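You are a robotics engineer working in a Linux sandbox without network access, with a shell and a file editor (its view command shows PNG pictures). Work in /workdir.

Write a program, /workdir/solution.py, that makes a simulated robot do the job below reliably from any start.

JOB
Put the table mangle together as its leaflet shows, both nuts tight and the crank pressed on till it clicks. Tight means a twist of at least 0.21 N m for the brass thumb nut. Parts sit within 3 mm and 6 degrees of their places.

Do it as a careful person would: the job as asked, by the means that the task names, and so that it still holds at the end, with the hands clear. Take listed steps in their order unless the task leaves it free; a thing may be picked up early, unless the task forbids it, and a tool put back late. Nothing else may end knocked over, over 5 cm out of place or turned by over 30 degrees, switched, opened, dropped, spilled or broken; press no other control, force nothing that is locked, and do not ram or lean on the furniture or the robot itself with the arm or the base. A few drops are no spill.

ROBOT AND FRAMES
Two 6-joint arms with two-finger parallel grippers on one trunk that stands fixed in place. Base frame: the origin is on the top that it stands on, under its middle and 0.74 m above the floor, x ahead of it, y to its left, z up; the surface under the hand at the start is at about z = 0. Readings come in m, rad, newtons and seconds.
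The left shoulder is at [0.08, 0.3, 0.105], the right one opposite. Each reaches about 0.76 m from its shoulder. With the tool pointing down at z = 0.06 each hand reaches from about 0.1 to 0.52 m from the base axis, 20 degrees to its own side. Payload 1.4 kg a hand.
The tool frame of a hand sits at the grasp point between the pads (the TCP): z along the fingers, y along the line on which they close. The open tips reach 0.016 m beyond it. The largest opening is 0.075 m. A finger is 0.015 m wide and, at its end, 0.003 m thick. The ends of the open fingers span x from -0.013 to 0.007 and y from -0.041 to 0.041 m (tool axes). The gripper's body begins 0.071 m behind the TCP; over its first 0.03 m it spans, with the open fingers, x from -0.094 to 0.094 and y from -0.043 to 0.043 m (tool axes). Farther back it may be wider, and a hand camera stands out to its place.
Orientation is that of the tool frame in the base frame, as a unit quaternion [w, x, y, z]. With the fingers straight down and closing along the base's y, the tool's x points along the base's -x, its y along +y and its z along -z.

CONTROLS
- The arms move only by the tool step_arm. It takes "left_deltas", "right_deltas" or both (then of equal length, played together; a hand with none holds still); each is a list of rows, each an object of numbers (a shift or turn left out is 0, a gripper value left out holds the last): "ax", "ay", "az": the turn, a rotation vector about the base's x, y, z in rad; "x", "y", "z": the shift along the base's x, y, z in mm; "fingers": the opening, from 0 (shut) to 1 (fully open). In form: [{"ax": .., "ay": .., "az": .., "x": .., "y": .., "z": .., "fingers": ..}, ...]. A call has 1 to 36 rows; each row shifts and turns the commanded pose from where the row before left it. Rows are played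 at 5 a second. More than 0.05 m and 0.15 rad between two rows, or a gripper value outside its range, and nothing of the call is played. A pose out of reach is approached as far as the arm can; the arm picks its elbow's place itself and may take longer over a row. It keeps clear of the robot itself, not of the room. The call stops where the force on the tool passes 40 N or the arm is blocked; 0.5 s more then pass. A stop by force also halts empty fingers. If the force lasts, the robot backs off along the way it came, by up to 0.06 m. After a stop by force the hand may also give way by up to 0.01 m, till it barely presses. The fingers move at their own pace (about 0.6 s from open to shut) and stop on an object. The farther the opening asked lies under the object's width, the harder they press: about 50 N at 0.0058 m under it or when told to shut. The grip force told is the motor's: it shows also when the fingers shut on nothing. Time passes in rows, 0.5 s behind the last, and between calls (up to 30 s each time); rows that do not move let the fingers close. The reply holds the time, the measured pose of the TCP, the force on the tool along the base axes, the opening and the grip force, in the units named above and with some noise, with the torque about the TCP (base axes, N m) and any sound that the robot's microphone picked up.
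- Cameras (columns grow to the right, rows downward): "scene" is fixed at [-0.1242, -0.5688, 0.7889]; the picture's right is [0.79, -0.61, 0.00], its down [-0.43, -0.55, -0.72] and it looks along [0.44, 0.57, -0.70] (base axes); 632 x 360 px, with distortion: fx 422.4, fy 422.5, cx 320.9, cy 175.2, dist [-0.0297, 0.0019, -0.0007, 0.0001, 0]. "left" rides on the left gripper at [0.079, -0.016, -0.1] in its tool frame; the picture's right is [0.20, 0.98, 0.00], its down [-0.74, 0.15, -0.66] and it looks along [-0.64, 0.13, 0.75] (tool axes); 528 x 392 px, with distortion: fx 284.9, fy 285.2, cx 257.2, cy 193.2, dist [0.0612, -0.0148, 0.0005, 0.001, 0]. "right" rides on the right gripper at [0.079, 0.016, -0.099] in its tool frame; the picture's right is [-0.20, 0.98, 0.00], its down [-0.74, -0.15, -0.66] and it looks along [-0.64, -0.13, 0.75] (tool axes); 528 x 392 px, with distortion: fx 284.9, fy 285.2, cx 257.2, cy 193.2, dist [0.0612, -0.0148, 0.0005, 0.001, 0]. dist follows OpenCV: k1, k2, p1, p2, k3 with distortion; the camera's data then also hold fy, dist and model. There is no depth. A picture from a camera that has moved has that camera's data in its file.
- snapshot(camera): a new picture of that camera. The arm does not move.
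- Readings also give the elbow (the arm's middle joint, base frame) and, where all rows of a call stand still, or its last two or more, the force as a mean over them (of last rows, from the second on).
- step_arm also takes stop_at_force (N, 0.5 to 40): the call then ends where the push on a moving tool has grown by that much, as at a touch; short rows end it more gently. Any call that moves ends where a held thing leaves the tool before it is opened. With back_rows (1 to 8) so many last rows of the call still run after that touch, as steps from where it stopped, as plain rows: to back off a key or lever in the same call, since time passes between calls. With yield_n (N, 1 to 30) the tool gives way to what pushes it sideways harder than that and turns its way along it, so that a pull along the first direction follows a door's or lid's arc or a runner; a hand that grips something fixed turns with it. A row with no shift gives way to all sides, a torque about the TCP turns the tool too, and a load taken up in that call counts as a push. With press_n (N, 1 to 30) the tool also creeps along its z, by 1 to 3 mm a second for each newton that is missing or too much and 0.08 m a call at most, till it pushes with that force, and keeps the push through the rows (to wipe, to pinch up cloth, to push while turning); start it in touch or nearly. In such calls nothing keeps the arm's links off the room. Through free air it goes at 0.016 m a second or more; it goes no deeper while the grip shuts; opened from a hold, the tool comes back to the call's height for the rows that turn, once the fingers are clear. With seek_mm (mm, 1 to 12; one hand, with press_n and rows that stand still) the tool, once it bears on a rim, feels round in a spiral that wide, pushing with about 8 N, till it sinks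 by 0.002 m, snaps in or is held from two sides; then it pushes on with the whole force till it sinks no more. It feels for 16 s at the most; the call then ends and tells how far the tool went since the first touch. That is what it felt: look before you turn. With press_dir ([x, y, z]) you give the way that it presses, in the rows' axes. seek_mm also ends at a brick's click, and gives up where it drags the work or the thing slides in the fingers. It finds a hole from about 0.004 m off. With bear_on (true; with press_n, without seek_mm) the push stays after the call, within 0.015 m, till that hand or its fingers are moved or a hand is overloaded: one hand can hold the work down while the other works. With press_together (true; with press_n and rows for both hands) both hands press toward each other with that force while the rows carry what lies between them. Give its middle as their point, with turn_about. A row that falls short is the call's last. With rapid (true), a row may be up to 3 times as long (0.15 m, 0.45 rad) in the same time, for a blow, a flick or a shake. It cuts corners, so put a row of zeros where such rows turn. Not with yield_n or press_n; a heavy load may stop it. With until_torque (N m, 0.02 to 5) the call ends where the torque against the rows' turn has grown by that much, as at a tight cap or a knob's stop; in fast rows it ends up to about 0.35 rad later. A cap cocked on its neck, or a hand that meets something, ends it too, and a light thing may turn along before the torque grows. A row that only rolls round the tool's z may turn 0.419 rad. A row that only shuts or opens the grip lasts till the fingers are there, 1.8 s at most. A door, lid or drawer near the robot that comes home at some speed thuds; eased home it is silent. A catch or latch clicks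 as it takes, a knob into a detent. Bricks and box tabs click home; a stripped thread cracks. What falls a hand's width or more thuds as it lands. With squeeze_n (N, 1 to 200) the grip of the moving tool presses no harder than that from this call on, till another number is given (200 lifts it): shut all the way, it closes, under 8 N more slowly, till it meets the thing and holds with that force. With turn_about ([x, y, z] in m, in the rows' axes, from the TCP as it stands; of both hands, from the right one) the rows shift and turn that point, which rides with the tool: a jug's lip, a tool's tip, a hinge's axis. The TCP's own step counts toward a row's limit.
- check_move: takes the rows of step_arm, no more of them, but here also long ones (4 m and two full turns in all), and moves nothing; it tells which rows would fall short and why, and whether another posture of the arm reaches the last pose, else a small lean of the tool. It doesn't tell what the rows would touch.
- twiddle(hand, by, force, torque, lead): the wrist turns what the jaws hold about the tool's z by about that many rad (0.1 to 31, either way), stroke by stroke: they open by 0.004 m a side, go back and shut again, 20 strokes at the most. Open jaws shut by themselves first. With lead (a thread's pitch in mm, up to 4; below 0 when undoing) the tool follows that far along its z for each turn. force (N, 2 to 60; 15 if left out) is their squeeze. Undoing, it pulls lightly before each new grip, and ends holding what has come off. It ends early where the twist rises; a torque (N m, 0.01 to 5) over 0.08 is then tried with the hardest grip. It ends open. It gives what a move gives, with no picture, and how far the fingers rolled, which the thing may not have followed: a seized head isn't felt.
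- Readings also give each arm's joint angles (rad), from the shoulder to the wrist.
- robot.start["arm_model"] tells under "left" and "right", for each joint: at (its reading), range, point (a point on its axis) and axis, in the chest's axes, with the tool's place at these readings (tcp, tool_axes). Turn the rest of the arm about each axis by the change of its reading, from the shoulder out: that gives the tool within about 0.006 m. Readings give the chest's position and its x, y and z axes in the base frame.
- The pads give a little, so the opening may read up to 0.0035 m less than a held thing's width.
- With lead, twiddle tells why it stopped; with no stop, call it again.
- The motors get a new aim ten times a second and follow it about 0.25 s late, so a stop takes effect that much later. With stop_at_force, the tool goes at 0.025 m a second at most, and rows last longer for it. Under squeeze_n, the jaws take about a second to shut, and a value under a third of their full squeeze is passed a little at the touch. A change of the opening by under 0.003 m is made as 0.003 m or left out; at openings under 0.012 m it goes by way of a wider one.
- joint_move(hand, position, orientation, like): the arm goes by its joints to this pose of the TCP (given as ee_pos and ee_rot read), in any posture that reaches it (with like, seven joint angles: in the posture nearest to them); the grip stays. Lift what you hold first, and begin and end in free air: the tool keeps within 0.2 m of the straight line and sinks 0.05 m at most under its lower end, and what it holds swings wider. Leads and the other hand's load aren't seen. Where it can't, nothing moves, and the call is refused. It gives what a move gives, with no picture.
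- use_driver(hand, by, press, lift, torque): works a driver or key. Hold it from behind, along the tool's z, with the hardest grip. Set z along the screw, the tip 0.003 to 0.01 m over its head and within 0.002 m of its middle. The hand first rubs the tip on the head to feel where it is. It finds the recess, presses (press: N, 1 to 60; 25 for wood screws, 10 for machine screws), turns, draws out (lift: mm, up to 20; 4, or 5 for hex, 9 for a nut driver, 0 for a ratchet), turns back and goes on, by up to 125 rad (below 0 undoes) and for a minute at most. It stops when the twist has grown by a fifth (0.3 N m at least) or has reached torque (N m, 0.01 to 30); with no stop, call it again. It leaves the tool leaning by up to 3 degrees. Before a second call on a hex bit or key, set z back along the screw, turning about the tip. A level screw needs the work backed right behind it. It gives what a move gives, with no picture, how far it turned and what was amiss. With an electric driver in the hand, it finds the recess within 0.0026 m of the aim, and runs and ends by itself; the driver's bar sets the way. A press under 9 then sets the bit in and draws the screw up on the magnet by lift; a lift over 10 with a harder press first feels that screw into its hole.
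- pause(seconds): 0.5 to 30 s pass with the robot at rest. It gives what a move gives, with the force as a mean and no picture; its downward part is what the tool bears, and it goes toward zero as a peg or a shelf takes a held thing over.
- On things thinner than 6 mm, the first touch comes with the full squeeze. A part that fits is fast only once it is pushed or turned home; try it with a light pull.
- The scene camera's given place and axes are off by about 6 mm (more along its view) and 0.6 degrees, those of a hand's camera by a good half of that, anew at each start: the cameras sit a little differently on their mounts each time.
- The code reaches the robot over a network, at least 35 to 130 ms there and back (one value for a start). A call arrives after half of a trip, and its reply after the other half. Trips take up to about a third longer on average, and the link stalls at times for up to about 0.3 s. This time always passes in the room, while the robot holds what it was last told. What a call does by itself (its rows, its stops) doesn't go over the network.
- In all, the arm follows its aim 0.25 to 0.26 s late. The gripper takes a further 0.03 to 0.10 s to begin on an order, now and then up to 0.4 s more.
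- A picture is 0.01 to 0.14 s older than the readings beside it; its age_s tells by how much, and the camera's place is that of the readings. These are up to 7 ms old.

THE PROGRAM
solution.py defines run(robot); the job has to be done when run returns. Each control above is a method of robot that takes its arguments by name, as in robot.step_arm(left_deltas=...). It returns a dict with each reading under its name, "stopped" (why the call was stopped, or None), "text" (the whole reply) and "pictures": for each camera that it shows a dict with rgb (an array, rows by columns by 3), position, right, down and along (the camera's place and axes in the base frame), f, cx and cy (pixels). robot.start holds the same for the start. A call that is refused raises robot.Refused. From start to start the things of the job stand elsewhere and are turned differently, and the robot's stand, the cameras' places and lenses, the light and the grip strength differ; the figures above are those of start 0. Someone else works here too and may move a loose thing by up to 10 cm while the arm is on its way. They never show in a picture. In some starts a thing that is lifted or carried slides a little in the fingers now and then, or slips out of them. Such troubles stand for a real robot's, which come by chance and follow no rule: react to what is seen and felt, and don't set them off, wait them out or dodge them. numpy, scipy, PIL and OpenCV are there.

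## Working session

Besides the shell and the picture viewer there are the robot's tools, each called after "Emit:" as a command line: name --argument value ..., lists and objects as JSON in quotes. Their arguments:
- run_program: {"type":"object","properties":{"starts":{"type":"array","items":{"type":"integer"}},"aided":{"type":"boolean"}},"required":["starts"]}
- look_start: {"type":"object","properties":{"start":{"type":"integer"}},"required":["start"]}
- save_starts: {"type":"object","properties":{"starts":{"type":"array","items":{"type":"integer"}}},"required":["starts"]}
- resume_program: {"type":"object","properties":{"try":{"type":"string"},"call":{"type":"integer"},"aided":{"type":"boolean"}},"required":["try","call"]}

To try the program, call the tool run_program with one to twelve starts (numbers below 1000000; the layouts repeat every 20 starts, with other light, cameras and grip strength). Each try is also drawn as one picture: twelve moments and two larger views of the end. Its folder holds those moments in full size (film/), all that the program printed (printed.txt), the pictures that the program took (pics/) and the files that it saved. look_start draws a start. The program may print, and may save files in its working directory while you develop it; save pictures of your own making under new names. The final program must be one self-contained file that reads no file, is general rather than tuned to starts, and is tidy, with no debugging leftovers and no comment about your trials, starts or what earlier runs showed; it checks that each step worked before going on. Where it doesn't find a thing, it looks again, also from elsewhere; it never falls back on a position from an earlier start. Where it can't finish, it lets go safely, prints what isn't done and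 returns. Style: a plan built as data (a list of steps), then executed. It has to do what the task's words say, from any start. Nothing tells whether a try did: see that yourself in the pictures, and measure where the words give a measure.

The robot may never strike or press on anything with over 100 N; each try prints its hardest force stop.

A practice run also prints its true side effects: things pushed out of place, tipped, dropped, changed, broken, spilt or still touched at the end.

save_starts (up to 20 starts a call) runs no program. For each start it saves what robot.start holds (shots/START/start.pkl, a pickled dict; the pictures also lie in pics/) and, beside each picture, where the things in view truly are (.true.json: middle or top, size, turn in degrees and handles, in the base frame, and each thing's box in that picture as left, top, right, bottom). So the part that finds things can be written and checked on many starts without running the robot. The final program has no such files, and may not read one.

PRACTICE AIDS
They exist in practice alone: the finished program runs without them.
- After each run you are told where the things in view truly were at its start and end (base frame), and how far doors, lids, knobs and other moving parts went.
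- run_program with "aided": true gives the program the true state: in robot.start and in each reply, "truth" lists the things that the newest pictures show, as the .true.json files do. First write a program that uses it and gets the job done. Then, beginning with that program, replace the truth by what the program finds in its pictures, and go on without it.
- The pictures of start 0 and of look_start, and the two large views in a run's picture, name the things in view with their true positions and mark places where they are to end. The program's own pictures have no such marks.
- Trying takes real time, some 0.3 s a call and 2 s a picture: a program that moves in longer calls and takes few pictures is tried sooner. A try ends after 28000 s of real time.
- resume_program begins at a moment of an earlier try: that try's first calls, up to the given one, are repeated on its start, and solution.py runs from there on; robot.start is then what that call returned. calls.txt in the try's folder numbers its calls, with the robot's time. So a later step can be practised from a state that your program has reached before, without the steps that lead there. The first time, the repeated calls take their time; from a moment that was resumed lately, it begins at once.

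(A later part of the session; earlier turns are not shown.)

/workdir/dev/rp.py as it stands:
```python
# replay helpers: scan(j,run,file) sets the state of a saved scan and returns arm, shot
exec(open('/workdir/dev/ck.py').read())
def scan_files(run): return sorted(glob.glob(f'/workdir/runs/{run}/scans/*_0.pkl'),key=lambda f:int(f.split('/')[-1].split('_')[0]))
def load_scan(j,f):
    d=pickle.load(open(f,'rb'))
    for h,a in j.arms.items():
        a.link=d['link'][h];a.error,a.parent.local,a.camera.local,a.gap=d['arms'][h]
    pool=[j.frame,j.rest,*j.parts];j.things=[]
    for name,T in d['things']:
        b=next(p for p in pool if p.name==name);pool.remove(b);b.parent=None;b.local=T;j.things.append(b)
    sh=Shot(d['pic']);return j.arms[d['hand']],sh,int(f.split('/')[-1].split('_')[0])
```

```bash
cd /workdir && cat src/80_handling.py
```

```text
# ----------------------------------------------------------------------------
# Handling parts
# ----------------------------------------------------------------------------

SLIDING = sigmas((1.5, 0.1, 1.5), (0.2, 2.5, 0.2))
RETREAT = shift(z=-45)
NUDGE = 45.0
# A feed board with one end on the roller rest's lugs leaves room for a hand that comes in low.
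RAMP, RAMP_Y = shift(z=22.7) @ turn(X, -9.6 * DEG), 40.3
Errand = namedtuple("Errand", "part seat hand index")
PECKS = [(0, 0), (0, 0), (1, 0), (-1, 0), (0, 1), (0, -1), (1, 1), (-1, -1), (1, -1), (-1, 1)]


def seated_doubt(seat):
    return sigmas(0.7 + 2.8 * np.abs(seat.out), (2, 2 + 6 * abs(seat.out[1]), 2))


def sits(part, seat):
    """Is a part as near to its seat as the eye can tell? It cannot be too deep, and a crank may swing."""
    home = part.kind.nearest(seat.pose, part.local)
    off = apply(part.local, part.kind.middle) - apply(home, part.kind.middle)
    if part.kind is CRANKS:
        return (part.local - home)[:3, 3] @ seat.out < 9 and part.local[1, 1] > math.cos(12 * DEG)
    worst = max(off @ seat.out, np.linalg.norm(np.cross(off, seat.out)))
    return worst < 3.2 and apart(part.local, home)[1] < 6.5 * DEG


class Fitter(Finder):
    """Picks parts up, passes them on and puts them into their seats."""

    def __init__(self, robot, kinds):
        super().__init__(robot, kinds)
        self.errand, self.uneven = None, []

    def pick(self, part, hold):
        arm, grasp, kind = hold.arm, hold.grasp, part.kind
        self.park(self.other(arm))
        self.travel(arm, hold.joints[-1], hold.gap)

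        def tool(height):
            return raised(arm, kind.nearest(part.placed(), hold.pose) @ grasp.tool, height)

        arm.escape = arm.placed()
        for height in (22, 3, 0):
            seen = self.look(arm, part)
            distance, angle = apart(tool(0), hold.pose @ grasp.tool)
            if (not seen and height > 0) or distance > 10 or angle > 15 * DEG:
                raise Trouble(f"the {part.name} is not where it was")
            self.straight(arm, tool(height))
        if self.settle(arm, tool(0), 0.7) > 3:
            raise Trouble(f"the fingers do not get round the {part.name}")
        part.in_the_open = False
        part.local = kind.nearest(part.placed(), hold.pose)
        self.grip(arm, part, grasp)
        self.shift_weight(arm, kind.weight)
        self.straight(arm, raised(arm, arm.placed(), LIFT), 5)
        arm.escape = None
        self.check_load(arm)

    def grip(self, arm, part, grasp):
        """Shut the fingers on a part, which turns and moves into the middle between the pads."""
        self.set_fingers(arm, 0, squeeze_n=part.kind.squeeze)
        if not -4.5 < arm.gap - grasp.width < 2.5:
            self.set_fingers(arm, max(arm.gap + 6, grasp.width + OPENING))
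            raise Trouble(f"the fingers did not close on the {part.name} as they should")
        off = as_motion(relative(arm, part) @ grasp.tool) * (1, 0, 1, 0, 1, 0)
        self.suppose(part, arm, motion(off) @ inverse(grasp.tool), sigmas((1.5, 0.25, 1.5), (0.6, 3, 0.6)))
        arm.load, arm.grasp, part.upset = part, grasp, False

    def shift_weight(self, arm, weight):
        """Take a load's weight on or off, without moving the tool."""
        point, change = apply(arm.load.local, arm.load.kind.middle), weight - arm.weight
        arm.bear(weight, point)
        if abs(change) > 1:
            leads = np.outer(np.linspace(-0.75, 0, 4), arm.lead(arm.joints, change * Z, point))
            self.play(arm, [arm.joints] * 4, free=False, leads=leads)

    def check_load(self, arm):
        if arm.gap < arm.grasp.width - 5:
            raise Dropped(f"the {arm.load.name} has slipped out")
        self.belief.widen(arm.load, arm.load.wobble(SLIDING))
        self.look(arm, arm.load)

    def release(self, arm, parent, pose, sigma, opening=7):
        self.shift_weight(arm, 0)
        part, arm.load = arm.load, None
        self.set_fingers(arm, arm.gap + opening)
        self.suppose(part, parent, pose, sigma)

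    def seating(self, hold, seat, distance):
        """The tool's pose that has the held part at a distance from its seat, leaning no more than it must."""
        arm, frame = hold.arm, self.frame.placed()
        chosen, most, onward = seat.attitudes[hold.attitude]
        grip = inverse(frame @ chosen) @ hold.pose
        grip = arm.load.kind.nearest(np.eye(4), grip) @ inverse(arm.load.local)
        ahead = frame @ shift(*distance * seat.out)
        for pose, cost, _ in seat.attitudes:
            if cost < most and not len(onward):
                joints = arm.solve(ahead @ pose @ grip)
                if arm.room(joints) > 0.025 and self.space(arm).clearance(joints, arm.gap) > 1.5:
                    return ahead @ pose @ grip
        return ahead @ chosen @ grip

    def work_in(self, arm, tool, out):
        """Push the tool toward a pose, circling once if it sticks; tells how far it is still short of it."""
        u, v = across(out)
        self.straight(arm, tool, 2, free=False)
        self.note('work', arm, tool)
        if (arm.placed() - tool)[:3, 3] @ out > 3:
            angles = np.linspace(0, 4 * math.pi, 17)[1:]
            steps = [3.5 * math.sin(angle / 4) * (math.cos(angle) * u + math.sin(angle) * v) for angle in angles]
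            self.play(arm, arm.solve(np.array([shift(*step) @ tool for step in steps])), free=False)
            self.note('work', arm, tool)
        return (arm.placed() - tool)[:3, 3] @ out

    def enter(self, hold, seat):
        """Bring the held part into its seat; returns the arms that have it in sight."""
        arm, part, axes = hold.arm, hold.arm.load, self.frame.placed()[:3, :3]
        out = axes @ seat.out
        self.make_room(arm)
        self.travel(arm, arm.solve(self.seating(hold, seat, seat.hover)))
        arm.escape = arm.placed()
        self.check_load(arm)
        high = min(seat.entry + 12, seat.hover)
        self.straight(arm, self.seating(hold, seat, high))
        self.look(arm, part)
        tools = [self.seating(hold, seat, distance) for distance in spread(seat.release, seat.hover, 35)]
        onward = [shift(*axes @ step) @ tools[0] for step in seat.attitudes[hold.attitude].onward]
        coming = arm.solve(np.array([*tools, *onward, *(tool @ RETREAT for tool in onward[-1:])]))
        coming = coming[np.isfinite(coming).all(1)]
        watchers = [arm, self.other(arm)] if self.view(self.other(arm), part, coming=coming) else [arm]
        bumps = 0
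        for aside in PECKS:
            if arm.room(arm.solve(self.seating(hold, seat, seat.entry))) < 0.01:
                raise Trouble(f"the {part.name} has turned too far in the fingers")
            for distance in (high, seat.entry + 5):
                self.straight(arm, self.seating(hold, seat, distance))
                for watcher in watchers:
                    self.look(watcher, part)
            offset = shift(*seat.play * np.dot(aside, across(out)))
            above = offset @ self.seating(hold, seat, seat.entry + 3)
            self.straight(arm, above)
            self.settle(arm, above, 0.7, 3, out)
            self.note('above', arm, above)
            if (arm.placed() - above)[:3, 3] @ out > 6:
                bumps += 1
                if bumps > 1:
                    break
                self.belief.widen(part, part.straying())
                continue
            for distance in spread(seat.entry - 6, min(seat.release, seat.entry - 6), 12):
                short = self.work_in(arm, offset @ self.seating(hold, seat, distance), out)
                if short > 3:
                    break
            if distance + short < seat.enough + 1:
                return watchers
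            self.belief.widen(part, part.wobble(SLIDING))
        raise Trouble(f"the {part.name} does not go in")

    def let_down(self, arm, seat):
        """Lower a crank that is on its shaft by the handle, which turns between the pads, till it hangs."""
        frame, start = self.frame.placed(), arm.placed()
        angle = as_motion(inverse(seat.pose) @ relative(self.frame, arm.load))[4]
        arc = np.array([apply(frame @ seat.pose @ turn(Y, step), HANDLE) for step in spread(angle, 0, 4 * DEG)])
        tools = np.array([shift(*step) @ start for step in arc - arc[0] + 2 * frame[:3, 1]])
        self.set_fingers(arm, 0, squeeze_n=6)
        self.play(arm, arm.solve(tools), free=False)
        self.note('down', arm, tools[-1])

    def insert(self, hold, seat):
        """Put the held part into its seat and let go; tells whether it was then seen."""
        arm, part = hold.arm, hold.arm.load
        self.clicks = 0
        watchers = self.enter(hold, seat)
        for watcher in watchers:
            self.look(watcher, part)
        self.save_rel('in', part)
        if len(seat.attitudes[hold.attitude].onward):
            self.let_down(arm, seat)
            away = arm.placed() @ RETREAT
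        else:
            away = self.seating(hold, seat, max(seat.hover, seat.release + 30))
            away = away if arm.room(arm.solve(away)) > 0.02 else self.seating(hold, seat, seat.hover)
        self.release(arm, self.frame, part.kind.nearest(seat.pose, relative(self.frame, part)), seated_doubt(seat))
        part.seat = seat
        self.straight(arm, away)
        arm.escape = None
        return any([self.look(watcher, part) for watcher in watchers])

    def confirm(self, part, seen):
        """Make sure by eye that a part sits in its seat; one that does not counts as loose again."""
        seat, taken, amiss = part.seat, {hand: [] for hand in SIDE}, []
        nearer = self.nearer_arm(apply(self.frame.placed(), seat.pose[:3, 3]) - 0.5 * self.frame.local[:3, 3])
        for arm in (None, nearer, self.other(nearer), nearer, self.other(nearer)):
            if arm is not None:
                self.suppose(part, self.frame, part.kind.nearest(seat.pose, part.local), seated_doubt(seat))
                self.park(self.other(arm))
                seen = self.inspect(arm, part, taken[arm.name])
                taken[arm.name].append(arm.joints)
            self.save_rel('seat %s' % seen, part)
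            if seen and sits(part, seat):
                self.suppose(part, self.frame, part.kind.nearest(seat.pose, part.local), sigmas(0.7, 1))
                return
            if seen:
                amiss.append(part.placed())
            if len(amiss) == 3:
                break
        part.seat, part.upset = None, True
        self.suppose(part, None, amiss[-1] if amiss else part.placed(), sigmas(2, 3))
        if not amiss:
            self.miss(part)
        raise Trouble(f"the {part.name} does not sit in its place")

    def put_down(self, arm, hold):
        part, leaning = arm.load, hold.pose @ hold.grasp.tool @ arm.load.local
        pose = shift(z=bottom(part.kind, hold.pose) - bottom(part.kind, leaning)) @ leaning

        def tool(height):
            return raised(arm, pose @ inverse(part.local), height)

        self.make_room(arm)
        self.travel(arm, arm.solve(tool(LIFT)))
        arm.escape = arm.placed()
        self.check_load(arm)
        self.straight(arm, tool(10))
        self.settle(arm, tool(8), 0.8, 3)
        self.straight(arm, tool(-2), 2, free=False)
        short = (arm.placed() - tool(0))[2, 3]
        if short > 5.5 + self.attempt:
            self.uneven.append(apply(hold.pose, part.kind.middle)[:2])
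            raise Trouble(f"there is something under the {part.name}")
        self.release(arm, None, hold.pose, sigmas((1.5, 1.5, 0.4), (0.2, 0.2, 2)), 12)
        self.straight(arm, raised(arm, arm.placed(), LIFT))
        arm.escape, part.in_the_open, part.upset = None, True, short > 5.5 or apart(pose, hold.pose)[1] > 4 * DEG
        self.look(arm, part)

    def holder(self, part):
        """The number of the arm that holds a part and that of the grasp most like the present one, or None."""
        for hand, arm in enumerate(self.arms.values()):
            if arm.load is part:
                gaps = np.array([apart(tool, inverse(part.local)) for tool in part.kind.tools])
                return hand, int((gaps @ (1, 40)).argmin())
        return None

    def picks(self, part):
        """For each arm, its holds on a lying part. If need be the fingers open less, and wedge two rollers apart."""
        wary = 0 if part.in_the_open else 2.5
        grasps = dict(enumerate(grasp._replace(cost=grasp.cost + wary * grasp.swivels) for grasp in part.kind.grasps))
        rollers = [other for other in self.parts if other.kind in ROLLERS and not other.seat and other in self.things]
        for opening, yielding in [(OPENING, [part]), (NARROW, [part])] + [(NARROW, rollers)] * (part in rollers):
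            spaces = [self.space(arm, yielding, parked=True) for arm in self.arms.values()]
            for space in spaces:
                space.zones += [ROLLER_CORE.moved(other.placed()) for other in yielding if other is not part]
            found = [lifting_holds(space, part.kind, grasps, part.placed(), 0, opening) for space in spaces]
            if any(found) or not part.upset:
                break
        return found

    def plan_moves(self, part, seat):
        """The first pair of holds on a part's cheapest way to its seat, and whether that pair gets it there."""
        kind, count, held = part.kind, len(part.kind.grasps), self.holder(part)
        spaces = [self.space(arm, (part,), parked=True) for arm in self.arms.values()]
        grasps = [dict(enumerate(kind.grasps)) for _ in spaces]
        picks = [{}, {}] if held else self.picks(part)
        if held:
            picks[held[0]][held[1]] = Hold(0.0, part.parent)
            grasps[held[0]][held[1]] = part.parent.grasp._replace(tool=inverse(part.local))
        places = [seating_holds(space, kind, each, self.frame.placed(), seat) for space, each in zip(spaces, grasps)]
        first, last = (np.concatenate([hold_costs(kind, found) for found in ends]) + part.setbacks.ravel()
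                       for ends in (picks, places))
        leans = np.kron(np.eye(2), kind.leans - UNFIT) + UNFIT
        cost, chain, stops = cheapest_chain(first, [], last, leans)
        if cost > (UNFIT - 1 if kind in ROLLERS else 1.5):
            poses, between = self.resting_places(part, spaces[0])
            checked = {}
            while True:
                cost, chain, stops = cheapest_chain(first, between, last, leans)
                open_ends = {(stops[k // 2], link // count) for k, link in enumerate(chain[1:])} - set(checked)
                if not open_ends:
                    break
                for stop, hand in open_ends:
                    row = between[stop, hand * count:(hand + 1) * count]
                    likely = {index: grasps[hand][index] for index in np.flatnonzero(row < UNFIT)}
                    checked[stop, hand] = lifting_holds(spaces[hand], kind, likely, poses[stop])
                    row[:] = np.maximum(row, hold_costs(kind, checked[stop, hand]))
        if cost >= UNFIT:
            self.errand = Errand(part, seat, *held) if held else None
            raise Hemmed(f"no way to bring the {part.name} to its place")
        hand, index = divmod(chain[0], count)
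        self.planned(cost, chain, stops, count, stops and poses, picks[hand][index], places[chain[-1] // count][chain[-1] % count])
        self.errand = Errand(part, seat, hand, index)
        place = checked[stops[0], hand][chain[1] % count] if stops else places[hand][index]
        return picks[hand][index], place, not stops

    def resting_places(self, part, space):
        """Poses in which a part can be put down to be taken anew, and the rough cost of each grasp there."""
        kind, poses, costs = part.kind, [], []
        for rest, spots in self.roller_places(kind) if kind in ROLLERS else self.flat_places(part, space):
            spots = spots[cdist(spots[:, :2, 3], [(np.inf, np.inf), *self.uneven]).min(1) > 30]
            poses += list(spots @ rest)
            detours = np.linalg.norm(spots[:, :3, 3] - part.middle, axis=1, keepdims=True) / 3000
            costs.append(detours + np.hstack([rough_costs(arm, kind, rest, spots) for arm in self.arms.values()]))
        return poses, np.vstack(costs)

    def roller_places(self, kind):
        free = [pose @ shift(z=-22) for pose in self.cradles() if not self.clashes(kind, pose)]
        yield kind.rests[0], np.reshape(free, (-1, 4, 4))

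    def flat_places(self, part, space):
        """For each way that a part can lie: level poses on the table, the roller rest or the frame with room for it."""
        kind, frame, rest = part.kind, self.frame.placed(), self.rest.placed()
        points = [point for point in self.ground.spots() if np.linalg.norm(point - frame[:3, 3]) < 520]
        points += [apply(frame, BASE_TOP * Z)]
        points += [apply(rest, (0, y, REST_TOP)) for y in (-60, 0, 60) if self.rest in self.things]
        upright = part.parent is None and kind.rests[0][2, :3] @ part.placed()[2, :3] > 0.9
        for lie in kind.rests[:1 if upright else 3]:
            spots = np.array([shift(*point) @ turn(Z, angle) for point in points for angle in kind.headings(lie, 22.5)])
            load = apply(spots @ lie, kind.load)
            free = space.tree.query(load + 22 * Z, distance_upper_bound=30)[0].min(1) > 18
            if kind.size > 50:
                free &= (self.ground.flat_at(load) | (spots[:, 2, 3:] > 1)).all(1)
            yield lie, spots[free]
        if kind is BOARDS and self.rest in self.things:
            spots = np.array([rest @ turn(Z, end) @ shift(side * CRADLE_X, -RAMP_Y)
                              for end in (0, math.pi) for side in BOTH])
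            yield from [(RAMP @ turn(Z, angle), spots) for angle in (0, math.pi)]

    def open_ways(self, part):
        """The level ways along which a lying part can be pushed, those that lead to the most room first."""
        kind, pose, ways = part.kind, part.placed(), []
        spaces = [self.space(arm, (part,), parked=True) for arm in self.arms.values()]
        some = dict(enumerate(kind.grasps[::5 if kind.order > 2 else 2]))
        for angle in np.arange(0, 360, 20) * DEG:
            way = turn(Z, angle)[:3, 0]
            swept = np.vstack([apply(pose, kind.load) + 5 * Z + distance * way for distance in spread(12, NUDGE, 10)])
            if all(thing.distance(swept).min() > 0 for thing in self.things if thing is not part):
                end = shift(*NUDGE * way) @ pose
                choice = sum(len(lifting_holds(space, kind, some, end)) for space in spaces)
                room = spaces[0].tree.query(apply(end, kind.middle) + 30 * Z, distance_upper_bound=80)[0]
                ways.append((math.log(1 + choice) + min(room, 80) / 40 + DICE.uniform(0, 0.5), way))
        return [way for _, way in sorted(ways, key=lambda each: -each[0])]

    def plan_nudge(self, part):
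        """An arm, the pose of its tool behind a part and the shift that pushes the part into the open."""
        points, floor = apply(part.placed(), part.kind.load), bottom(part.kind, part.placed())
        for way, arm in product(self.open_ways(part), self.arms.values()):
            offsets = (points - part.middle) * (1, 1, 0)
            behind = 13 - (offsets @ way)[np.linalg.norm(np.cross(offsets, way), axis=1) < 12].min(initial=0)
            tools, push = pokes(np.r_[(part.middle - behind * way)[:2], floor + 6], -Z), (NUDGE + 8) * way
            middles, ends = shift(*push / 2) @ tools, shift(*push) @ tools
            joints = arm.solve(np.array([raised(arm, tools, LIFT), tools, middles, ends, raised(arm, ends, LIFT)]))
            costs = strain(joints[1], arm.room(joints).min(0), tools) + 0.5 * (tools[:, :3, 0] @ way) ** 2
            rows = np.flatnonzero(costs < UNFIT)
            for without, stages in (((), joints[:2]), ((part,), joints[2:])):
                space = self.space(arm, without, parked=True)
                for stage in stages:
                    rows = rows[space.clearance(stage[rows], 0, floor=floor) > 1.5] if len(rows) else rows
            if len(rows):
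                return arm, tools[rows[costs[rows].argmin()]], push
        raise Trouble(f"the {part.name} can neither be taken nor pushed")

    def nudge(self, part):
        """Push a part that no hand can take to where there is more room round it."""
        arm, tool, push = self.plan_nudge(part)
        self.park(self.other(arm))
        self.travel(arm, arm.solve(raised(arm, tool, LIFT)), 0)
        arm.escape, expected = arm.placed(), part.middle
        self.look(arm, part)
        tool = shift(*part.middle - expected) @ tool
        self.straight(arm, tool, 5)
        self.settle(arm, tool, 1, 2)
        self.suppose(part, None, shift(*NUDGE * unit(push)) @ part.placed(), sigmas(8, 10))
        self.straight(arm, shift(*push) @ tool, 4, free=False)
        self.straight(arm, raised(arm, shift(*0.9 * push) @ tool, LIFT), free=False)
        arm.escape = None

    def bring(self, part, seat):
        """Get a part into a hand that can put it into its seat; returns the hold there."""
        for move in range(14):
            if self.holder(part) is None and (move == 0 or part.upset):
                self.locate(part)
                if part.upset and part.kind in MIX_UPS:
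                    self.find_top(part)
            try:
                pick, place, final = self.plan_moves(part, seat)
            except Hemmed:
                if part.upset and part.parent is None:
                    self.nudge(part)
                part.upset = True
                raise
            if pick.arm.load is None:
                self.pick(part, pick)
            elif final:
                return place
            else:
                self.put_down(pick.arm, place)
                self.errand = None
        raise Trouble("too many moves")

    def fit(self, kind, seat):
        """Put a part of a kind into a seat."""
        def fitness(part):
            span = np.linalg.norm(part.middle - apply(self.frame.placed(), seat.pose[:3, 3]))
            return part.seat is not seat, self.holder(part) is None, part.tries // 2, part not in self.things, span

        part = min((part for part in self.parts if part.kind is kind and part.seat in (None, seat)), key=fitness)
        part.tries += 1
        self.confirm(part, part.seat is None and self.insert(self.bring(part, seat), seat))
        self.errand = None

    def recover(self, dropped):
        """After a trouble: take stock of what the hands hold, and back them out into free air."""
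        for arm in self.arms.values():
            part = arm.load
            if part is not None and (dropped or arm.gap < arm.grasp.width - 5):
                arm.load = None
                arm.bear(0.0, np.zeros(3))
                self.lose(part)
                self.set_fingers(arm, arm.grasp.width + 6)
            if arm.escape is not None:
                escape, arm.escape = arm.escape, None
                if arm.load is None and arm.gap > 3:
                    self.set_fingers(arm, arm.gap + 5)
                self.straight(arm, escape, free=False)
            self.unwedge(arm)
        if self.errand is not None:
            part, _, hand, index = self.errand
            gaps = np.array([apart(tool, part.kind.tools[index]) for tool in part.kind.tools])
            part.setbacks[hand] += 0.35 * np.exp(-gaps @ (0.1, 5))
            part.upset |= part.parent is None
            if self.holder(part) and part.setbacks[hand, index] > 0.6:
                self.set_aside(part.parent)

    def unwedge(self, arm):
        """Raise a hand that has no room to move off in."""
        space, above = self.space(arm), raised(arm, arm.placed(), 25)
        if space.clearance(arm.joints, arm.gap, arm.burden) < 2 and arm.room(arm.solve(above)) > 0.02:
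            before, after = space.clearance(np.array([arm.joints, arm.solve(above)]), arm.gap)
            if after >= min(before, 5):
                self.straight(arm, above, 4, free=False)

    def lose(self, part):
        """A part has fallen: into its seat if it was right over it, else to somewhere below."""
        pose, seat = relative(self.frame, part), self.errand.seat
        if np.linalg.norm(np.cross((pose - seat.pose)[:3, 3], seat.out)) < 8:
            self.suppose(part, self.frame, part.kind.nearest(seat.pose, pose), seated_doubt(seat))
            part.seat = seat
        else:
            self.suppose(part, None, part.placed(), sigmas(20, 20))
            self.miss(part)

    def set_aside(self, arm):
        """Put down what a hand holds wherever there is room, if need be from just above."""
        part, (hand, index) = arm.load, self.holder(arm.load)
        space, grasps = self.space(arm), {index: arm.grasp._replace(tool=inverse(part.local))}
        poses, costs = self.resting_places(part, space)
        stops = np.argsort(costs[:, hand * len(part.kind.grasps) + index], kind="stable")
        for height, stop in product((0, 8, 20), [*stops[:25], *DICE.permutation(stops)[:60]]):
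            for hold in lifting_holds(space, part.kind, grasps, poses[stop], height).values():
                self.put_down(arm, hold)
                part.upset = True
                return
        raise Trouble(f"no room to put the {part.name} down")

    def withdraw(self):
        """Empty the hands and take them away from the work."""
        for arm in self.arms.values():
            if arm.load is not None:
                self.set_aside(arm)
        for arm in self.arms.values():
            self.make_room(arm)
        for arm in self.arms.values():
            self.park(arm)
```

```bash
cd /workdir && cat src/75_finding.py
```

```text
# ----------------------------------------------------------------------------
# Finding parts
# ----------------------------------------------------------------------------

UNKNOWN = 0.3
LEVELS = (PILLAR_TOP + 10, SHELF_TOP + 8, BASE_TOP, REST_TOP)
LOOKALIKES = {BEARINGS: NUTS, NUTS: BEARINGS, WOOD_ROLLERS: BOARDS, BOARDS: WOOD_ROLLERS}
CONVINCING, LESS_CLEAR = 0.9, {FRAMES: 0.7, RUBBER_ROLLERS: 0.72, CRANKS: 0.75}
Sighting = namedtuple("Sighting", "worth kind pose")
Picture = namedtuple("Picture", "shot camera others")

# Turned in steps about a pivot's y, these parts look much the same but for the edges within a telltale space.
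MixUp = namedtuple("MixUp", "pivot step telltale")
MIX_UPS = {BEARINGS: MixUp(shift(z=12), 90, Rod((0, -9, 24), (0, 9, 24), 7, "")),
           BLOCKS: MixUp(shift(z=13.25), 90, box((-7, 7), (-9, 9), (-1, 39), "")),
           NUTS: MixUp(shift(z=11), 180, Rod(-Z, 17 * Z, 8, ""))}


def best_first(choices):
    return sorted(choices, key=lambda choice: -choice.worth)


def leaflet_zone(frame):
    """The space behind and to the left of the frame where the leaflet leans on its stand."""
    outline = ((85, 0), (175, 300), (400, 0), (400, 300))
    return Hull([(frame[0, 3] + x, frame[1, 3] + y, z) for x, z in outline for y in (200, 750)], "")


def within_reach(points):
    spans = [np.linalg.norm(points[..., :2] - arm_base(hand)[:2, 3], axis=-1) for hand in SIDE]
    nearest = np.minimum(*spans)
    return (nearest > 55) & (nearest < 620) & (points[..., 0] > -45) & (points[..., 0] < 620)


@lru_cache(maxsize=None)
def probes(kind, rest):
    """Points on a lying part that show its colour, and points in the air just round it."""
    solid, pose, generator = kind.solid, kind.rests[rest], np.random.default_rng(0)
    coloured = [piece.distance(solid.surface) for piece in solid.pieces
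                if piece.colour not in ("steel", "hole", "handle")]
    inside = generator.choice(solid.surface[np.min(coloured, 0) < 0.1], 90)
    gap = np.clip(0.12 * kind.size, 5, 14)
    cloud = generator.uniform(solid.corners.min(0) - 2 * gap, solid.corners.max(0) + 2 * gap, (20000, 3))
    halo = cloud[(np.abs(solid.distance(cloud) - gap) < 0.3 * gap) & (apply(pose, cloud)[:, 2] > 0)]
    return apply(pose, inside), apply(pose, generator.choice(halo, 130))


def match_colour(picture, evidence, kind, rest, seeds):
    """The pose near some seeds in which a lying part best fills a patch of colour; also how full and how clearly."""
    generator, (inside, halo) = np.random.default_rng(0), probes(kind, rest)
    x, y, z = np.vstack([inside, halo]).T
    scatter = np.array([0.12 * kind.size, 0.12 * kind.size, 0, 0.3])
    places = np.c_[generator.choice(seeds, 600), generator.uniform(-math.pi, math.pi, 600)]
    places += scatter * generator.normal(size=places.shape)
    for _ in range(6):
        cos, sin = np.cos(places[:, 3:]), np.sin(places[:, 3:])
        points = places[:, None, :3] + np.stack([cos * x - sin * y, sin * x + cos * y, 0 * cos + z], -1)
        values = sample(evidence, picture.shot.project(apply(inverse(picture.camera), points)))
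        full = values[:, :len(inside)].mean(1)
        contrast = full - values[:, len(inside):].mean(1)
        order = np.argsort(-contrast - 0.3 * full)[:12]
        best, scatter = places[order], 0.6 * scatter
        places = np.vstack([best, np.repeat(best, 15, 0) + scatter * generator.normal(size=(180, 4))])
    return shift(*best[0, :3]) @ turn(Z, best[0, 3]) @ kind.rests[rest], full[order[0]], contrast[order[0]]


def match_edges(picture, kind, rest, point):
    """The two unlike poses round a point in which a lying part's edges best go with the picture's grain."""
    shot, back, matches = picture.shot, inverse(picture.camera), []
    steps = np.arange(-20, 20, 1.2 * np.linalg.norm(apply(back, point)) / shot.focal[0])
    moves = np.stack(np.meshgrid(steps, steps, [0]), -1).reshape(-1, 3)
    for angle in kind.headings(kind.rests[rest], 10):
        pose = shift(*point) @ turn(Z, angle) @ kind.rests[rest]
        edges = visible_edges(shot, kind.solid, back @ pose, most=60)
        if len(edges.points) > FEW_EDGES:
            x, y = edges.normals.T
            moved = apply(back @ pose, edges.points) + (moves @ back[:3, :3].T)[:, None]
            grain = sample(shot.grain, shot.project(moved))
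            scores = (grain * np.c_[x * x - y * y, 2 * x * y]).sum(2).mean(1)
            matches.append((scores.max(), shift(*moves[scores.argmax()]) @ pose))
    poses = [pose for score, pose in sorted(matches, key=lambda match: -match[0]) if score > 0.17]
    return poses[:1] + [pose for pose in poses if apart(pose, kind.nearest(poses[0], pose))[1] > 25 * DEG][:1]


def slant(kind):
    """The covariance, round a level pose, of a part that may lean on something."""
    return Part(kind).wobble(np.r_[3, 3, 3, 1.2 / np.sqrt(kind.solid.spans)])


def credit(picture, kind, pose, fit):
    """The share of a part's edges that a fit has found, lessened where little of the part shows."""
    seen = apply(inverse(picture.camera) @ pose, kind.load)
    shown = (picture.shot.shows(seen) & unblocked(picture.others, seen)).mean()
    share = fit.weakest + 0.05 if kind.size < 50 else fit.support
    return share * min(1.0, fit.count / (25 + kind.size / 3), shown / (0.8 if kind.size < 250 else 0.6))


def try_level(picture, kind, pose):
    """Fit a lying part to the edges near a guess; returns the share of its edges found and the better pose."""
    (shot, camera, others), middle = picture, shift(*apply(pose, kind.middle))
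    tilt, rise = (2.5, 7) if kind is FRAMES else (0.7, min(2.5, kind.size / 60))
    sigma = sigmas((2 + kind.size / 40, 2 + kind.size / 40, rise), (tilt, tilt, 2 + 200 / kind.size))

    def moved(values):
        return middle @ motion(values) @ inverse(middle) @ pose

    fit = fit_edges(shot, lambda v: [(kind.solid, inverse(camera) @ moved(v))], np.diag(sigma ** 2), others)
    ray = middle[:3, 3] + fit.values[:3] - camera[:3, 3]
    better = moved(np.r_[fit.values[:3] - ray * fit.values[2] / min(ray[2], -60), 0, 0, fit.values[5]])
    return credit(picture, kind, better, fit), better


def try_leaning(picture, kind, pose):
    """The same for a part that may lean on something."""
    fit = best_fit(picture.shot, kind.solid, inverse(picture.camera) @ pose, slant(kind), picture.others, 0.65)
    better = pose @ motion(fit.values)
    return credit(picture, kind, better, fit), better


def try_both_ways(attempt, picture, kind, pose):
    """The same for a part that may also lie the other way round; in doubt it faces as it is to be fitted."""
    support, better = attempt(picture, kind, pose)
    pivot = shift(*(kind.solid.pieces[0].corners.mean(0) if kind in ROLLERS else kind.middle))
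    twin = better @ pivot @ turn(pose[2, :3], math.pi) @ inverse(pivot)
    if apart(kind.nearest(twin, better), better)[1] < 0.3:
        return support, better
    bias = 1.0 if kind is WOOD_ROLLERS else 0.02
    both = [attempt(picture, kind, each) for each in (better, twin)]
    return max(both, key=lambda tried: tried[0] + bias * tried[1][1, 1])


def try_all_round(pictures, kind, pose):
    """The same for several pictures, which correct the pose one after the other."""
    noise = Part(kind).wobble(sigmas(1.2, 0.6))
    doubt, credits = 0.2 * slant(kind) + 3 * noise, []
    for picture in pictures * 2:
        seen = inverse(picture.camera) @ pose
        fit = fit_edges(picture.shot, lambda v: [(kind.solid, seen @ motion(v))], doubt + noise, picture.others)
        pose, doubt = pose @ motion(fit.values), np.linalg.inv(np.linalg.inv(doubt + noise) + 0.1 * fit.information)
        credits.append(credit(picture, kind, pose, fit))
    return np.mean(credits[len(pictures):]), pose


def try_telltale(picture, kind, pose, leeway):
    """The same with some leeway; added is the share found of the edges that tell which way up the part is."""
    shot, camera, others = picture
    fit = best_fit(shot, kind.solid, inverse(camera) @ pose, Part(kind).wobble(leeway), others, 0.7)
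    better = pose @ motion(fit.values)
    edges = visible_edges(shot, kind.solid, inverse(camera) @ better, others)
    if len(edges.points) < FEW_EDGES:
        return 0.0, pose
    places, worth = pick_peaks(*edge_profiles(shot, edges, 5), np.zeros(len(edges.points)), 0.9)
    hits = (worth * (np.abs(places) < 1.1))[MIX_UPS[kind].telltale.distance(edges.points) < 0]
    return credit(picture, kind, better, fit) + hits.sum() / (len(hits) + 3), better


def rate_ways_up(picture, kind, poses):
    """How well a picture goes with each of a part's poses, once they are all moved to where it shows."""
    rough = [try_telltale(picture, kind, pose, sigmas(6, 3)) for pose in poses]
    best = np.argmax([worth for worth, _ in rough])
    move = rough[best][1] @ inverse(poses[best])
    return [try_telltale(picture, kind, move @ pose, sigmas(1.5, 2))[0] for pose in poses]


def from_above(ways):
    return np.minimum(ways[:, 2], 0.8)


class Finder(Station):
    """Looks the table over for parts whose places are not known."""

    def __init__(self, robot, kinds):
        super().__init__(robot, kinds)
        self.ground = Ground(Shot(robot.start["pictures"]["scene"], 1.0))
        self.rest = Body("roller rest", REST, np.eye(4))
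        self.finds, self.mirages, self.unseen = {}, [], np.ones(Ground.cells.shape[:2])
        self.leads = {part.kind: 0 * self.unseen for part in (self.frame, *self.parts)}

    def lead(self, kind, point, scatter, weight):
        """Note a reason to look for a kind of part round a point."""
        self.leads[kind] = np.maximum(self.leads.get(kind, 0), weight * nearness(point, scatter))

    def miss(self, part):
        """A part is not where it was thought to be, though probably not far from there."""
        self.things = [thing for thing in self.things if thing is not part]
        self.unseen = np.maximum(self.unseen, nearness(part.middle, 90).clip(0.1))
        self.lead(part.kind, part.middle, 70, 6)
        part.in_the_open, part.upset = False, True

    def evidence(self, shot, colour, known):
        """How much each pixel speaks for a new thing of a colour, given the colours of the known things in view."""
        masked = (known != "") & ~np.isin(known, list({"green", "wood"} - {colour}))
        masked = cv2.resize(masked.astype(np.uint8), shot.size, interpolation=cv2.INTER_NEAREST)
        masked = cv2.dilate(masked, np.ones((7, 7)))
        return np.where((masked > 0) | (shot.margin < 3), np.float32(UNKNOWN), shot.mask(colour))

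    def floor_under(self, kind, eye, ray):
        """The height of what a part that shows along a ray would lie on."""
        for level in LEVELS if kind.size < 100 else ():
            point = eye + ray * (level + kind.size / 3 - eye[2]) / ray[2]
            below = np.array([*point[:2], level - 0.3])
            if level < eye[2] and any(thing.distance(below) < 0 for thing in self.things):
                return level
        if kind in ROLLERS and self.rest not in self.things:
            return CRADLE_Z - 22
        return 0.0 if kind is FRAMES else 2.0

    def patches(self, picture, evidence, kind, near):
        """For each patch of colour that suits a kind of part in size: where its pixels would lie on the table."""
        solid = cv2.morphologyEx((evidence > 0.5).astype(np.uint8), cv2.MORPH_OPEN, np.ones((3, 3)))
        count, labels = cv2.connectedComponents(cv2.dilate(solid, np.ones((3, 3))))
        (shot, camera, _), extents = picture, np.sort(kind.solid.extents)
        eye, height = camera[:3, 3], 22 if kind is BLOCKS else min(extents[0] / 2, 22)
        for label in range(1, count):
            pixels = np.argwhere((labels == label) & (solid > 0))[:, ::-1]
            rays = shot.rays(pixels[::len(pixels) // 200 + 1]) @ camera[:3, :3].T
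            rays = rays[rays[:, 2] < -0.3]
            if not len(rays):
                continue
            floor = self.floor_under(kind, eye, rays.mean(0))
            seeds = eye + rays * (floor + height - eye[2]) / rays[:, 2:]
            seeds[:, 2] = floor
            seeds = seeds[near(seeds) & (self.zones[0].distance(seeds + 20 * Z) > -10)]
            distance = np.linalg.norm(seeds.mean(0) - eye) if len(seeds) else np.inf
            share = len(pixels) * (distance / shot.focal[0]) ** 2 / (extents[1] * extents[2])
            if distance < 800 and kind.colour in ("metal", "red") and 0.2 < share < 3:
                self.lead(kind, seeds.mean(0), 35, 12)
            if distance < (520 if kind.size < 100 else 800) and 0.08 < share < 8:
                yield seeds

    def guesses(self, picture, evidence, kind, seeds, upset):
        """Poses in which a kind of part would explain a patch, each with a bonus; only an upset part lies anyhow."""
        rests = range(len(kind.rests) if upset else 2 if kind is CRANKS else 1)
        if kind is BLOCKS:
            for rest in rests:
                yield from [(pose, 0.24 if rest else 0.36) for pose in match_edges(picture, kind, rest, seeds.mean(0))]
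            return
        matches = [match_colour(picture, evidence, kind, rest, seeds) for rest in rests]
        for rest, (pose, full, contrast) in enumerate(matches):
            self.matched(kind, rest, pose, full, contrast)
            if full > 0.5 and contrast > max(0.15, 0.7 * max(match[2] for match in matches)):
                point = (pose @ inverse(kind.rests[rest]))[:3, 3]
                for guess in [pose, *(match_edges(picture, kind, rest, point) if kind is BEARINGS else ())]:
                    yield guess, 0.5 * contrast + 0.06 * (rest == 0)

    def guesses_on_rest(self, picture, kind, near):
        """Poses in which a wooden part may lie on the roller rest, against which its colour does not show."""
        for x, y in product((-20, 20), (-40, 0, 40)) if self.rest in self.things else ():
            point = apply(self.rest.placed(), (x, y, CRADLE_Z - 22 if kind in ROLLERS else REST_TOP))
            yield from [(pose, 0.2) for pose in match_edges(picture, kind, 0, point)] if near(point) else ()

    def cradles(self):
        """The poses that a roller can have on the rest."""
        return [self.rest.placed() @ shift(side * CRADLE_X, 0, CRADLE_Z) for side in BOTH if self.rest in self.things]

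    def clashes(self, kind, pose):
        """Would a part in this pose lie within the table or a known thing?"""
        points = apply(pose, kind.load)
        depths = [thing.distance(points) for thing in self.things if thing is not self.rest]
        return any((depth < 0).mean() > 0.2 for depth in (points[:, 2] + 3, *depths))

    def refuted(self, kind, pose):
        """Has a closer look failed to show such a part here?"""
        middle = apply(pose, kind.middle)
        return any(other is kind and np.linalg.norm(middle - point) < 15 for other, point in self.mirages)

    def picture(self, arm, shot, without=None):
        return Picture(shot, arm.camera.placed(), self.in_sight(arm, without))

    def candidates(self, picture, kind, near, expected=(), upset=False):
        """The poses that a picture allows for a kind of part, rated."""
        shot, _, others = picture
        grid = np.stack(np.meshgrid(np.arange(2, shot.size[0], 4), np.arange(2, shot.size[1], 4)), -1)
        known = cast_all(others, shot.rays(grid.reshape(-1, 2)))[1].reshape(grid.shape[:2])
        evidence = self.evidence(shot, kind.colour, known)
        guesses = [guess for seeds in self.patches(picture, evidence, kind, near)
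                   for guess in self.guesses(picture, evidence, kind, seeds, upset)]
        guesses += [(pose, 0.42) for pose in self.cradles() if kind in ROLLERS and near(pose[:3, 3])]
        guesses += self.guesses_on_rest(picture, kind, near) if upset and kind.colour == "wood" else ()
        for pose, bonus in guesses + [(pose, 0.43 if kind.size < 100 else 0.49) for pose in expected]:
            for attempt in (try_level, try_leaning) if not self.clashes(kind, pose) else ():
                support, better = try_both_ways(attempt, picture, kind, pose)
                self.tried(kind, better, support, bonus)
                if support > FRAME_FIT:
                    yield Sighting(support + bonus + 0.08 * upset - 0.15 * self.refuted(kind, better), kind, better)
                if not upset or bonus < 0.15 or (kind is BLOCKS and support < 0.3):
                    break

    def sightings(self, picture, parts, near=within_reach, expected=()):
        """The poses in which a picture shows some parts, best first; a part that looks alike may win instead."""
        kinds, found = [part.kind for part in parts], []
        for kind in dict.fromkeys([*kinds, *(LOOKALIKES.get(kind, kind) for kind in kinds)]):
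            upset = any(part.upset for part in parts if part.kind is kind)
            for sighting in self.candidates(picture, kind, near, expected if kind in kinds else (), upset):
                if sighting.worth > LESS_CLEAR.get(kind, CONVINCING):
                    found.append(sighting)
                elif sighting.worth > 0.72 and not self.refuted(kind, sighting.pose):
                    self.lead(kind, apply(sighting.pose, kind.middle), 35, 12)
        chosen = []
        for sighting in best_first(found):
            points = apply(sighting.pose, sighting.kind.load)
            gaps = [other.kind.solid.distance(apply(inverse(other.pose), points)) for other in chosen]
            if all(gap.min() > -1.5 and (gap < 0.7).mean() < 0.3 for gap in gaps):
                chosen.append(sighting)
        return [sighting for sighting in chosen if sighting.kind in kinds]

    def agreed_poses(self, pictures, part, near):
        """The pose of an upset part that several pictures agree on best, if there is one."""
        kind, tried = part.kind, []
        for picture in pictures:
            found = best_first(self.candidates(picture, kind, near, [part.placed()], True))
            tried += [try_all_round(pictures, kind, sighting.pose) for sighting in found[:5]]
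        for support, pose in tried: self.tried(kind, pose, support, -1)
        tried.sort(key=lambda each: -each[0])
        return [pose for support, pose in tried if support > FRAME_FIT and not self.clashes(kind, pose)][:1]

    def find_rest(self, arm, shot):
        """Make out the rest under the rubber roller, with the wooden one beside it."""
        for roller in [thing.placed() for thing in self.things if thing.solid is RUBBER_ROLLER]:
            guesses = [shift(*roller[:2, 3]) @ turn(Z, heading(roller) + angle) @ shift(-CRADLE_X)
                       for angle in (0, math.pi)]
            support, pose = max((try_level(self.picture(arm, shot), LADEN_RESTS, guess) for guess in guesses),
                                key=lambda tried: tried[0])
            self.tried(LADEN_RESTS, pose, support, 0)
            if support > REST_FIT:
                self.rest.local = pose
                self.things.append(self.rest)

    def adopt(self, arm, shot, part, pose):
        """Take a sighting for a part, if measuring it bears that out."""
        sigma = sigmas((15, 15, 0.05), (0.02, 0.02, 4)) if part is self.frame else sigmas((3, 3, 2.2), (0.4, 0.4, 3))
        self.suppose(part, None, pose, sigma)
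        self.belief.widen(part, 0.02 * part.upset * slant(part.kind))
        if self.measure(arm, shot, part):
            self.things.append(part)
            self.finds[part] = part.middle
            self.belief.widen(part, 0.04 * part.straying())

    def chances(self, parts):
        """Where some missing parts may yet be: on what is not bare table, by leads and near parts of their size."""
        if self.frame in parts:
            return self.unseen * nearness(400 * X, 170)
        weights = np.where(self.ground.bare, 0.12, 1.0) * nearness(self.frame.middle, 380)
        for thing in self.things:
            weights[thing.distance(Ground.cells) < 25] *= 0.2
        for small in {part.kind.size < 100 for part in parts}:
            company = [nearness(point, 120) for part, point in self.finds.items() if (part.kind.size < 100) == small]
            weights += 1.5 * np.max([0 * weights, *company], 0) * np.where(self.ground.bare, 0.3, 1.0)
        return self.unseen * (weights + sum(self.leads[kind] for kind in {part.kind for part in parts}))

    def scan(self, weights, reach):
        """Take a camera to where it sees the most of the weighted cells, and note them as seen; returns its arm."""
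        cells = Ground.cells.reshape(-1, 3) + 10 * Z
        points = DICE.choice(cells, 300, p=weights.ravel() / weights.sum())
        spans = cdist(points, points)
        heavy = (spans < 0.25 * reach).sum(1).argmax()
        arm = self.nearer_arm(points[heavy] + DICE.normal(0, 130, 3))
        targets = [points[heavy], *DICE.choice(points[spans[heavy] < 0.4 * reach], 4)]
        joints = np.vstack([viewpoints(arm, target, (0.6 * reach, 0.8 * reach)) for target in targets])

        def quality(rays):
            distance = np.linalg.norm(rays, axis=-1)
            return np.clip((rays[..., 2] / distance - 0.4) / 0.3, 0, 1) / (1 + (distance / reach) ** 6)

        def worth(_, eyes, shown):
            return 12 * (shown * quality(eyes[:, None] - points)).mean(1)

        self.park(self.other(arm))
        self.take_view(arm, DICE.permutation(joints)[:1500], points, worth, self.things)
        camera = arm.camera.placed()
        seen = apply(inverse(camera), cells)
        shown = unhidden(arm.name, seen) & unblocked(self.in_sight(arm), seen)
        spared = np.where(np.linalg.norm(cells - points[heavy], axis=1) < 0.25 * reach, 0.8, 1.0)
        self.unseen *= (spared * (1 - 0.8 * shown * quality(camera[:3, 3] - cells))).reshape(weights.shape)
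        return arm

    def nearer_arm(self, point):
        return self.arms["left" if point[1] > 0 else "right"]

    def search(self, parts, views, reach=420.0):
        """Look from one place after another till the parts are found; tells whether all of them were."""
        for _ in range(views):
            weights = self.chances([part for part in parts if part not in self.things])
            arm = self.scan(weights * within_reach(Ground.cells) * (self.zones[0].distance(Ground.cells) > 0), reach)
            shot = self.snapshot(arm)
            if self.frame in self.things:
                self.measure(arm, shot, self.frame)
            for first in (True, False):
                missing = [part for part in parts if part not in self.things and (part.kind is RUBBER_ROLLERS) == first]
                for sighting in self.sightings(self.picture(arm, shot), missing) if missing else ():
                    takers = [part for part in missing if part.kind is sighting.kind and part not in self.things]
                    if takers:
                        self.adopt(arm, shot, takers[0], sighting.pose)
                if first and self.rest not in self.things:
                    self.find_rest(arm, shot)
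            if all(part in self.things for part in parts):
                return True
        return False

    def fold_arms(self):
        """Raise the hands up and back from wherever they are; find how the cameras sit and where the laundry lies."""
        for arm in self.arms.values():
            if arm.placed()[2, 3] < STUD_TOP + 60:
                lifts = arm.joints + np.array([(0, -0.2, -0.1, 0, 0, 0), (0, -0.45, -0.1, -0.1, 0, 0)])
                self.play(arm, joint_path(arm, arm.joints, [*lifts, PARKED[arm.name]]))
            self.calibrate_camera(arm)
        replies = (self.robot.start, self.robot.snapshot(camera="scene"))
        self.soft_zones = [laundry_zone([Shot(reply["pictures"]["scene"], 1.0) for reply in replies])]

    def find_frame(self):
        """Look for the frame from high above the near part of the table."""
        self.zones = [box((500, 900), (-900, 900), (0, 400), ""), box((220, 900), (-900, 900), (60, STUD_TOP + 20), "")]
        if not self.search([self.frame], 14, reach=600):
            raise Trouble("the frame is not to be seen")
        if math.cos(heading(self.frame.local)) < 0:
            self.suppose(self.frame, None, self.frame.local @ turn(Z, math.pi), sigmas((10, 10, 0.05), (0.02, 0.02, 2)))
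        self.zones, self.finds, self.unseen = [leaflet_zone(self.frame.local)], {}, np.ones_like(self.unseen)

    def survey(self):
        self.search(self.parts, 16)

    def close_look(self, part, taken, aspect=from_above):
        """A picture of a part from close by, in a posture unlike those taken before; also the arm that took it."""
        nearer = self.nearer_arm(part.middle)
        for arm in (nearer, self.other(nearer)):
            self.park(self.other(arm))
            if self.view(arm, part, taken[arm.name], aspect=aspect):
                break
        taken[arm.name].append(arm.joints)
        shot = self.snapshot(arm)
        self.measure(arm, shot, self.frame)
        return self.picture(arm, shot, part), arm

    def find_top(self, part):
        """Make sure from the side which way up a part lies, since it cannot be taken out of its seat again."""
        kind, pose, taken = part.kind, part.placed(), {hand: [] for hand in SIDE}
        pivot, step, _ = MIX_UPS[kind]
        poses = [pose @ pivot @ turn(Y, angle * DEG) @ inverse(pivot) for angle in range(0, 360, step)]

        def from_the_side(ways):
            if kind is NUTS:
                return -2 * np.abs(ways[:, 2] - 0.4)
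            return 2 * np.minimum(np.abs(ways @ pose[:3, 1]), 0.8) + np.minimum(ways[:, 2], 0.4)

        pictures, scores = [], np.zeros(len(poses))
        for count in range(1, 5):
            pictures.append(self.close_look(part, taken, from_the_side)[0])
            scores += rate_ways_up(pictures[-1], kind, poses)
            self.scored(pictures[-1], part, scores)
            second, best = np.argsort(scores)[-2:]
            if count > 1 and scores[best] > max((0.9 - 0.03 * self.attempt) * count, scores[second] + 0.4):
                if best:
                    self.suppose(part, None, try_all_round(pictures, kind, poses[best])[1], sigmas(2.5, 3))
                return
        raise Trouble(f"it is not to be made out which way up the {part.name} lies")

    def check_others(self, part):
        """Forget the small loose parts that have left their places, for a fallen part may lie just there."""
        for other in self.parts:
            if other is not part and other in self.things and other.parent is None and other.kind.size < 50:
                picture, arm = self.close_look(other, {hand: [] for hand in SIDE})
                if not self.measure(arm, picture.shot, other):
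                    self.miss(other)

    def locate(self, part):
        """Make sure from close by where and how a loose part lies, and search for it if it is gone."""
        taken = {hand: [] for hand in SIDE}

        def near(points):
            return np.linalg.norm(points - middle, axis=-1) < (30 + part.kind.size / 2 if part.upset else 150)

        for _ in range(5):
            sought = part not in self.things
            if sought and not self.search([part], 14 if part.upset else 8):
                part.upset = True
                break
            middle = part.middle
            pictures, arms = zip(*[self.close_look(part, taken) for _ in range(3 if part.upset else 1)])
            self.things.remove(part)
            if part.upset:
                poses = self.agreed_poses(pictures, part, near)
            else:
                poses = [sighting.pose for sighting in self.sightings(pictures[0], [part], near, [part.placed()])]
            if poses:
                self.adopt(arms[-1], pictures[-1].shot, part, poses[0])
            if part not in self.things:
                self.mirages.append((part.kind, middle))
                self.finds.pop(part, None)
                if not sought:
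                    self.miss(part)
            elif np.linalg.norm(part.middle - middle) < 20:
                return
            else:
                part.in_the_open = False
        del self.mirages[:-4]
        self.check_others(part)
        raise Trouble(f"the {part.name} is not to be found")
```

```bash
cd /workdir && cat dev/z1.py; ls runs/040_start618 ; ls runs/040_start618/pics | sed -n 1,10p; ls runs/040_start618/pics | wc -l
```

```text
# side views of the tossed parts:  z1.py prefix TAG name
exec(open('/workdir/dev/rp.py').read())
import re,ast
Off.noted=lambda *a:None;Off.picture=Finder.picture;Off.tried=lambda *a:None;Off.matched=lambda *a:None
KINDS={'nut':NUTS,'pressure block':BLOCKS,'bearing':BEARINGS}
def cases(prefix,tag,name):
    out=[]
    for f in sorted(glob.glob(f'/workdir/runs/{prefix}*/log.txt')):
        run=f.split('/')[-2];trio=None
        for l in open(f):
            m=re.match(r"\s*AGREED (\[[^\]]*\]) ",l)
            if m: trio=ast.literal_eval(m.group(1))
            m=re.match(r"\s*%s (\[[^\]]*\]) (%s)"%(tag,name),l)
            if m: out.append((run,trio,ast.literal_eval(m.group(1)),KINDS[m.group(2)]))
    return out
def load(run,ns):
    j=ck('037_start601',4);pics=[]
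    for n in ns:
        arm,sh,_=load_scan(j,f'/workdir/runs/{run}/scans/{n}_0.pkl');sh.n=n;pics.append(j.picture(arm,sh))
    return j,pics
def crop(p,pt,size=88,mm=60):
    seen=apply(inverse(p.camera),pt);u=p.shot.project(seen);w=max(int(mm*285/seen[2]),10)
    upv=p.shot.project(seen+p.camera[2,:3])-u;M=cv2.getRotationMatrix2D(tuple(map(float,u)),np.degrees(math.atan2(upv[0],-upv[1])),size/w);M[:,2]+=size/2-u
    im=cv2.warpAffine(np.clip(p.shot.rgb,0,255).astype(np.uint8),M,(size,size),flags=cv2.INTER_CUBIC)[:,:,::-1];return (255*(im/255)**.75).astype(np.uint8)
if __name__=='__main__':
    ims=[];side_only=sys.argv[2]=='SEATED';N=14 if side_only else 5
    for k,(run,trio,side,K) in enumerate(cases(*sys.argv[1:4])):
        j,pics=load(run,side if side_only else trio[:1]+side);pose=pickle.load(open(f'/workdir/runs/{run}/scans/{side[0]}_side.pkl','rb'))
        im=np.hstack([crop(p,apply(pose,K.middle),mm=70 if K is BLOCKS else 55) for p in pics]).copy()
        cv2.putText(im,'%d %s %s'%(k,run[-3:],'' if side_only else upname(pose)),(2,12),0,.45,(0,0,255) if K is BLOCKS else (0,255,255));ims.append(cv2.copyMakeBorder(im,0,4,0,8,0))
    while len(ims)%N: ims.append(0*ims[0])
    cv2.imwrite('/tmp/a.png',np.vstack([np.hstack(ims[i:i+N]) for i in range(0,len(ims),N)]));print(len(ims))
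calls.txt
film
film.png
log.txt
pics
printed.txt
scans
solution.py
stiff.txt
000_left.json
000_left.png
000_right.json
000_right.png
000_scene.json
000_scene.png
004_left.json
004_left.png
006_left.json
006_left.png
648
```

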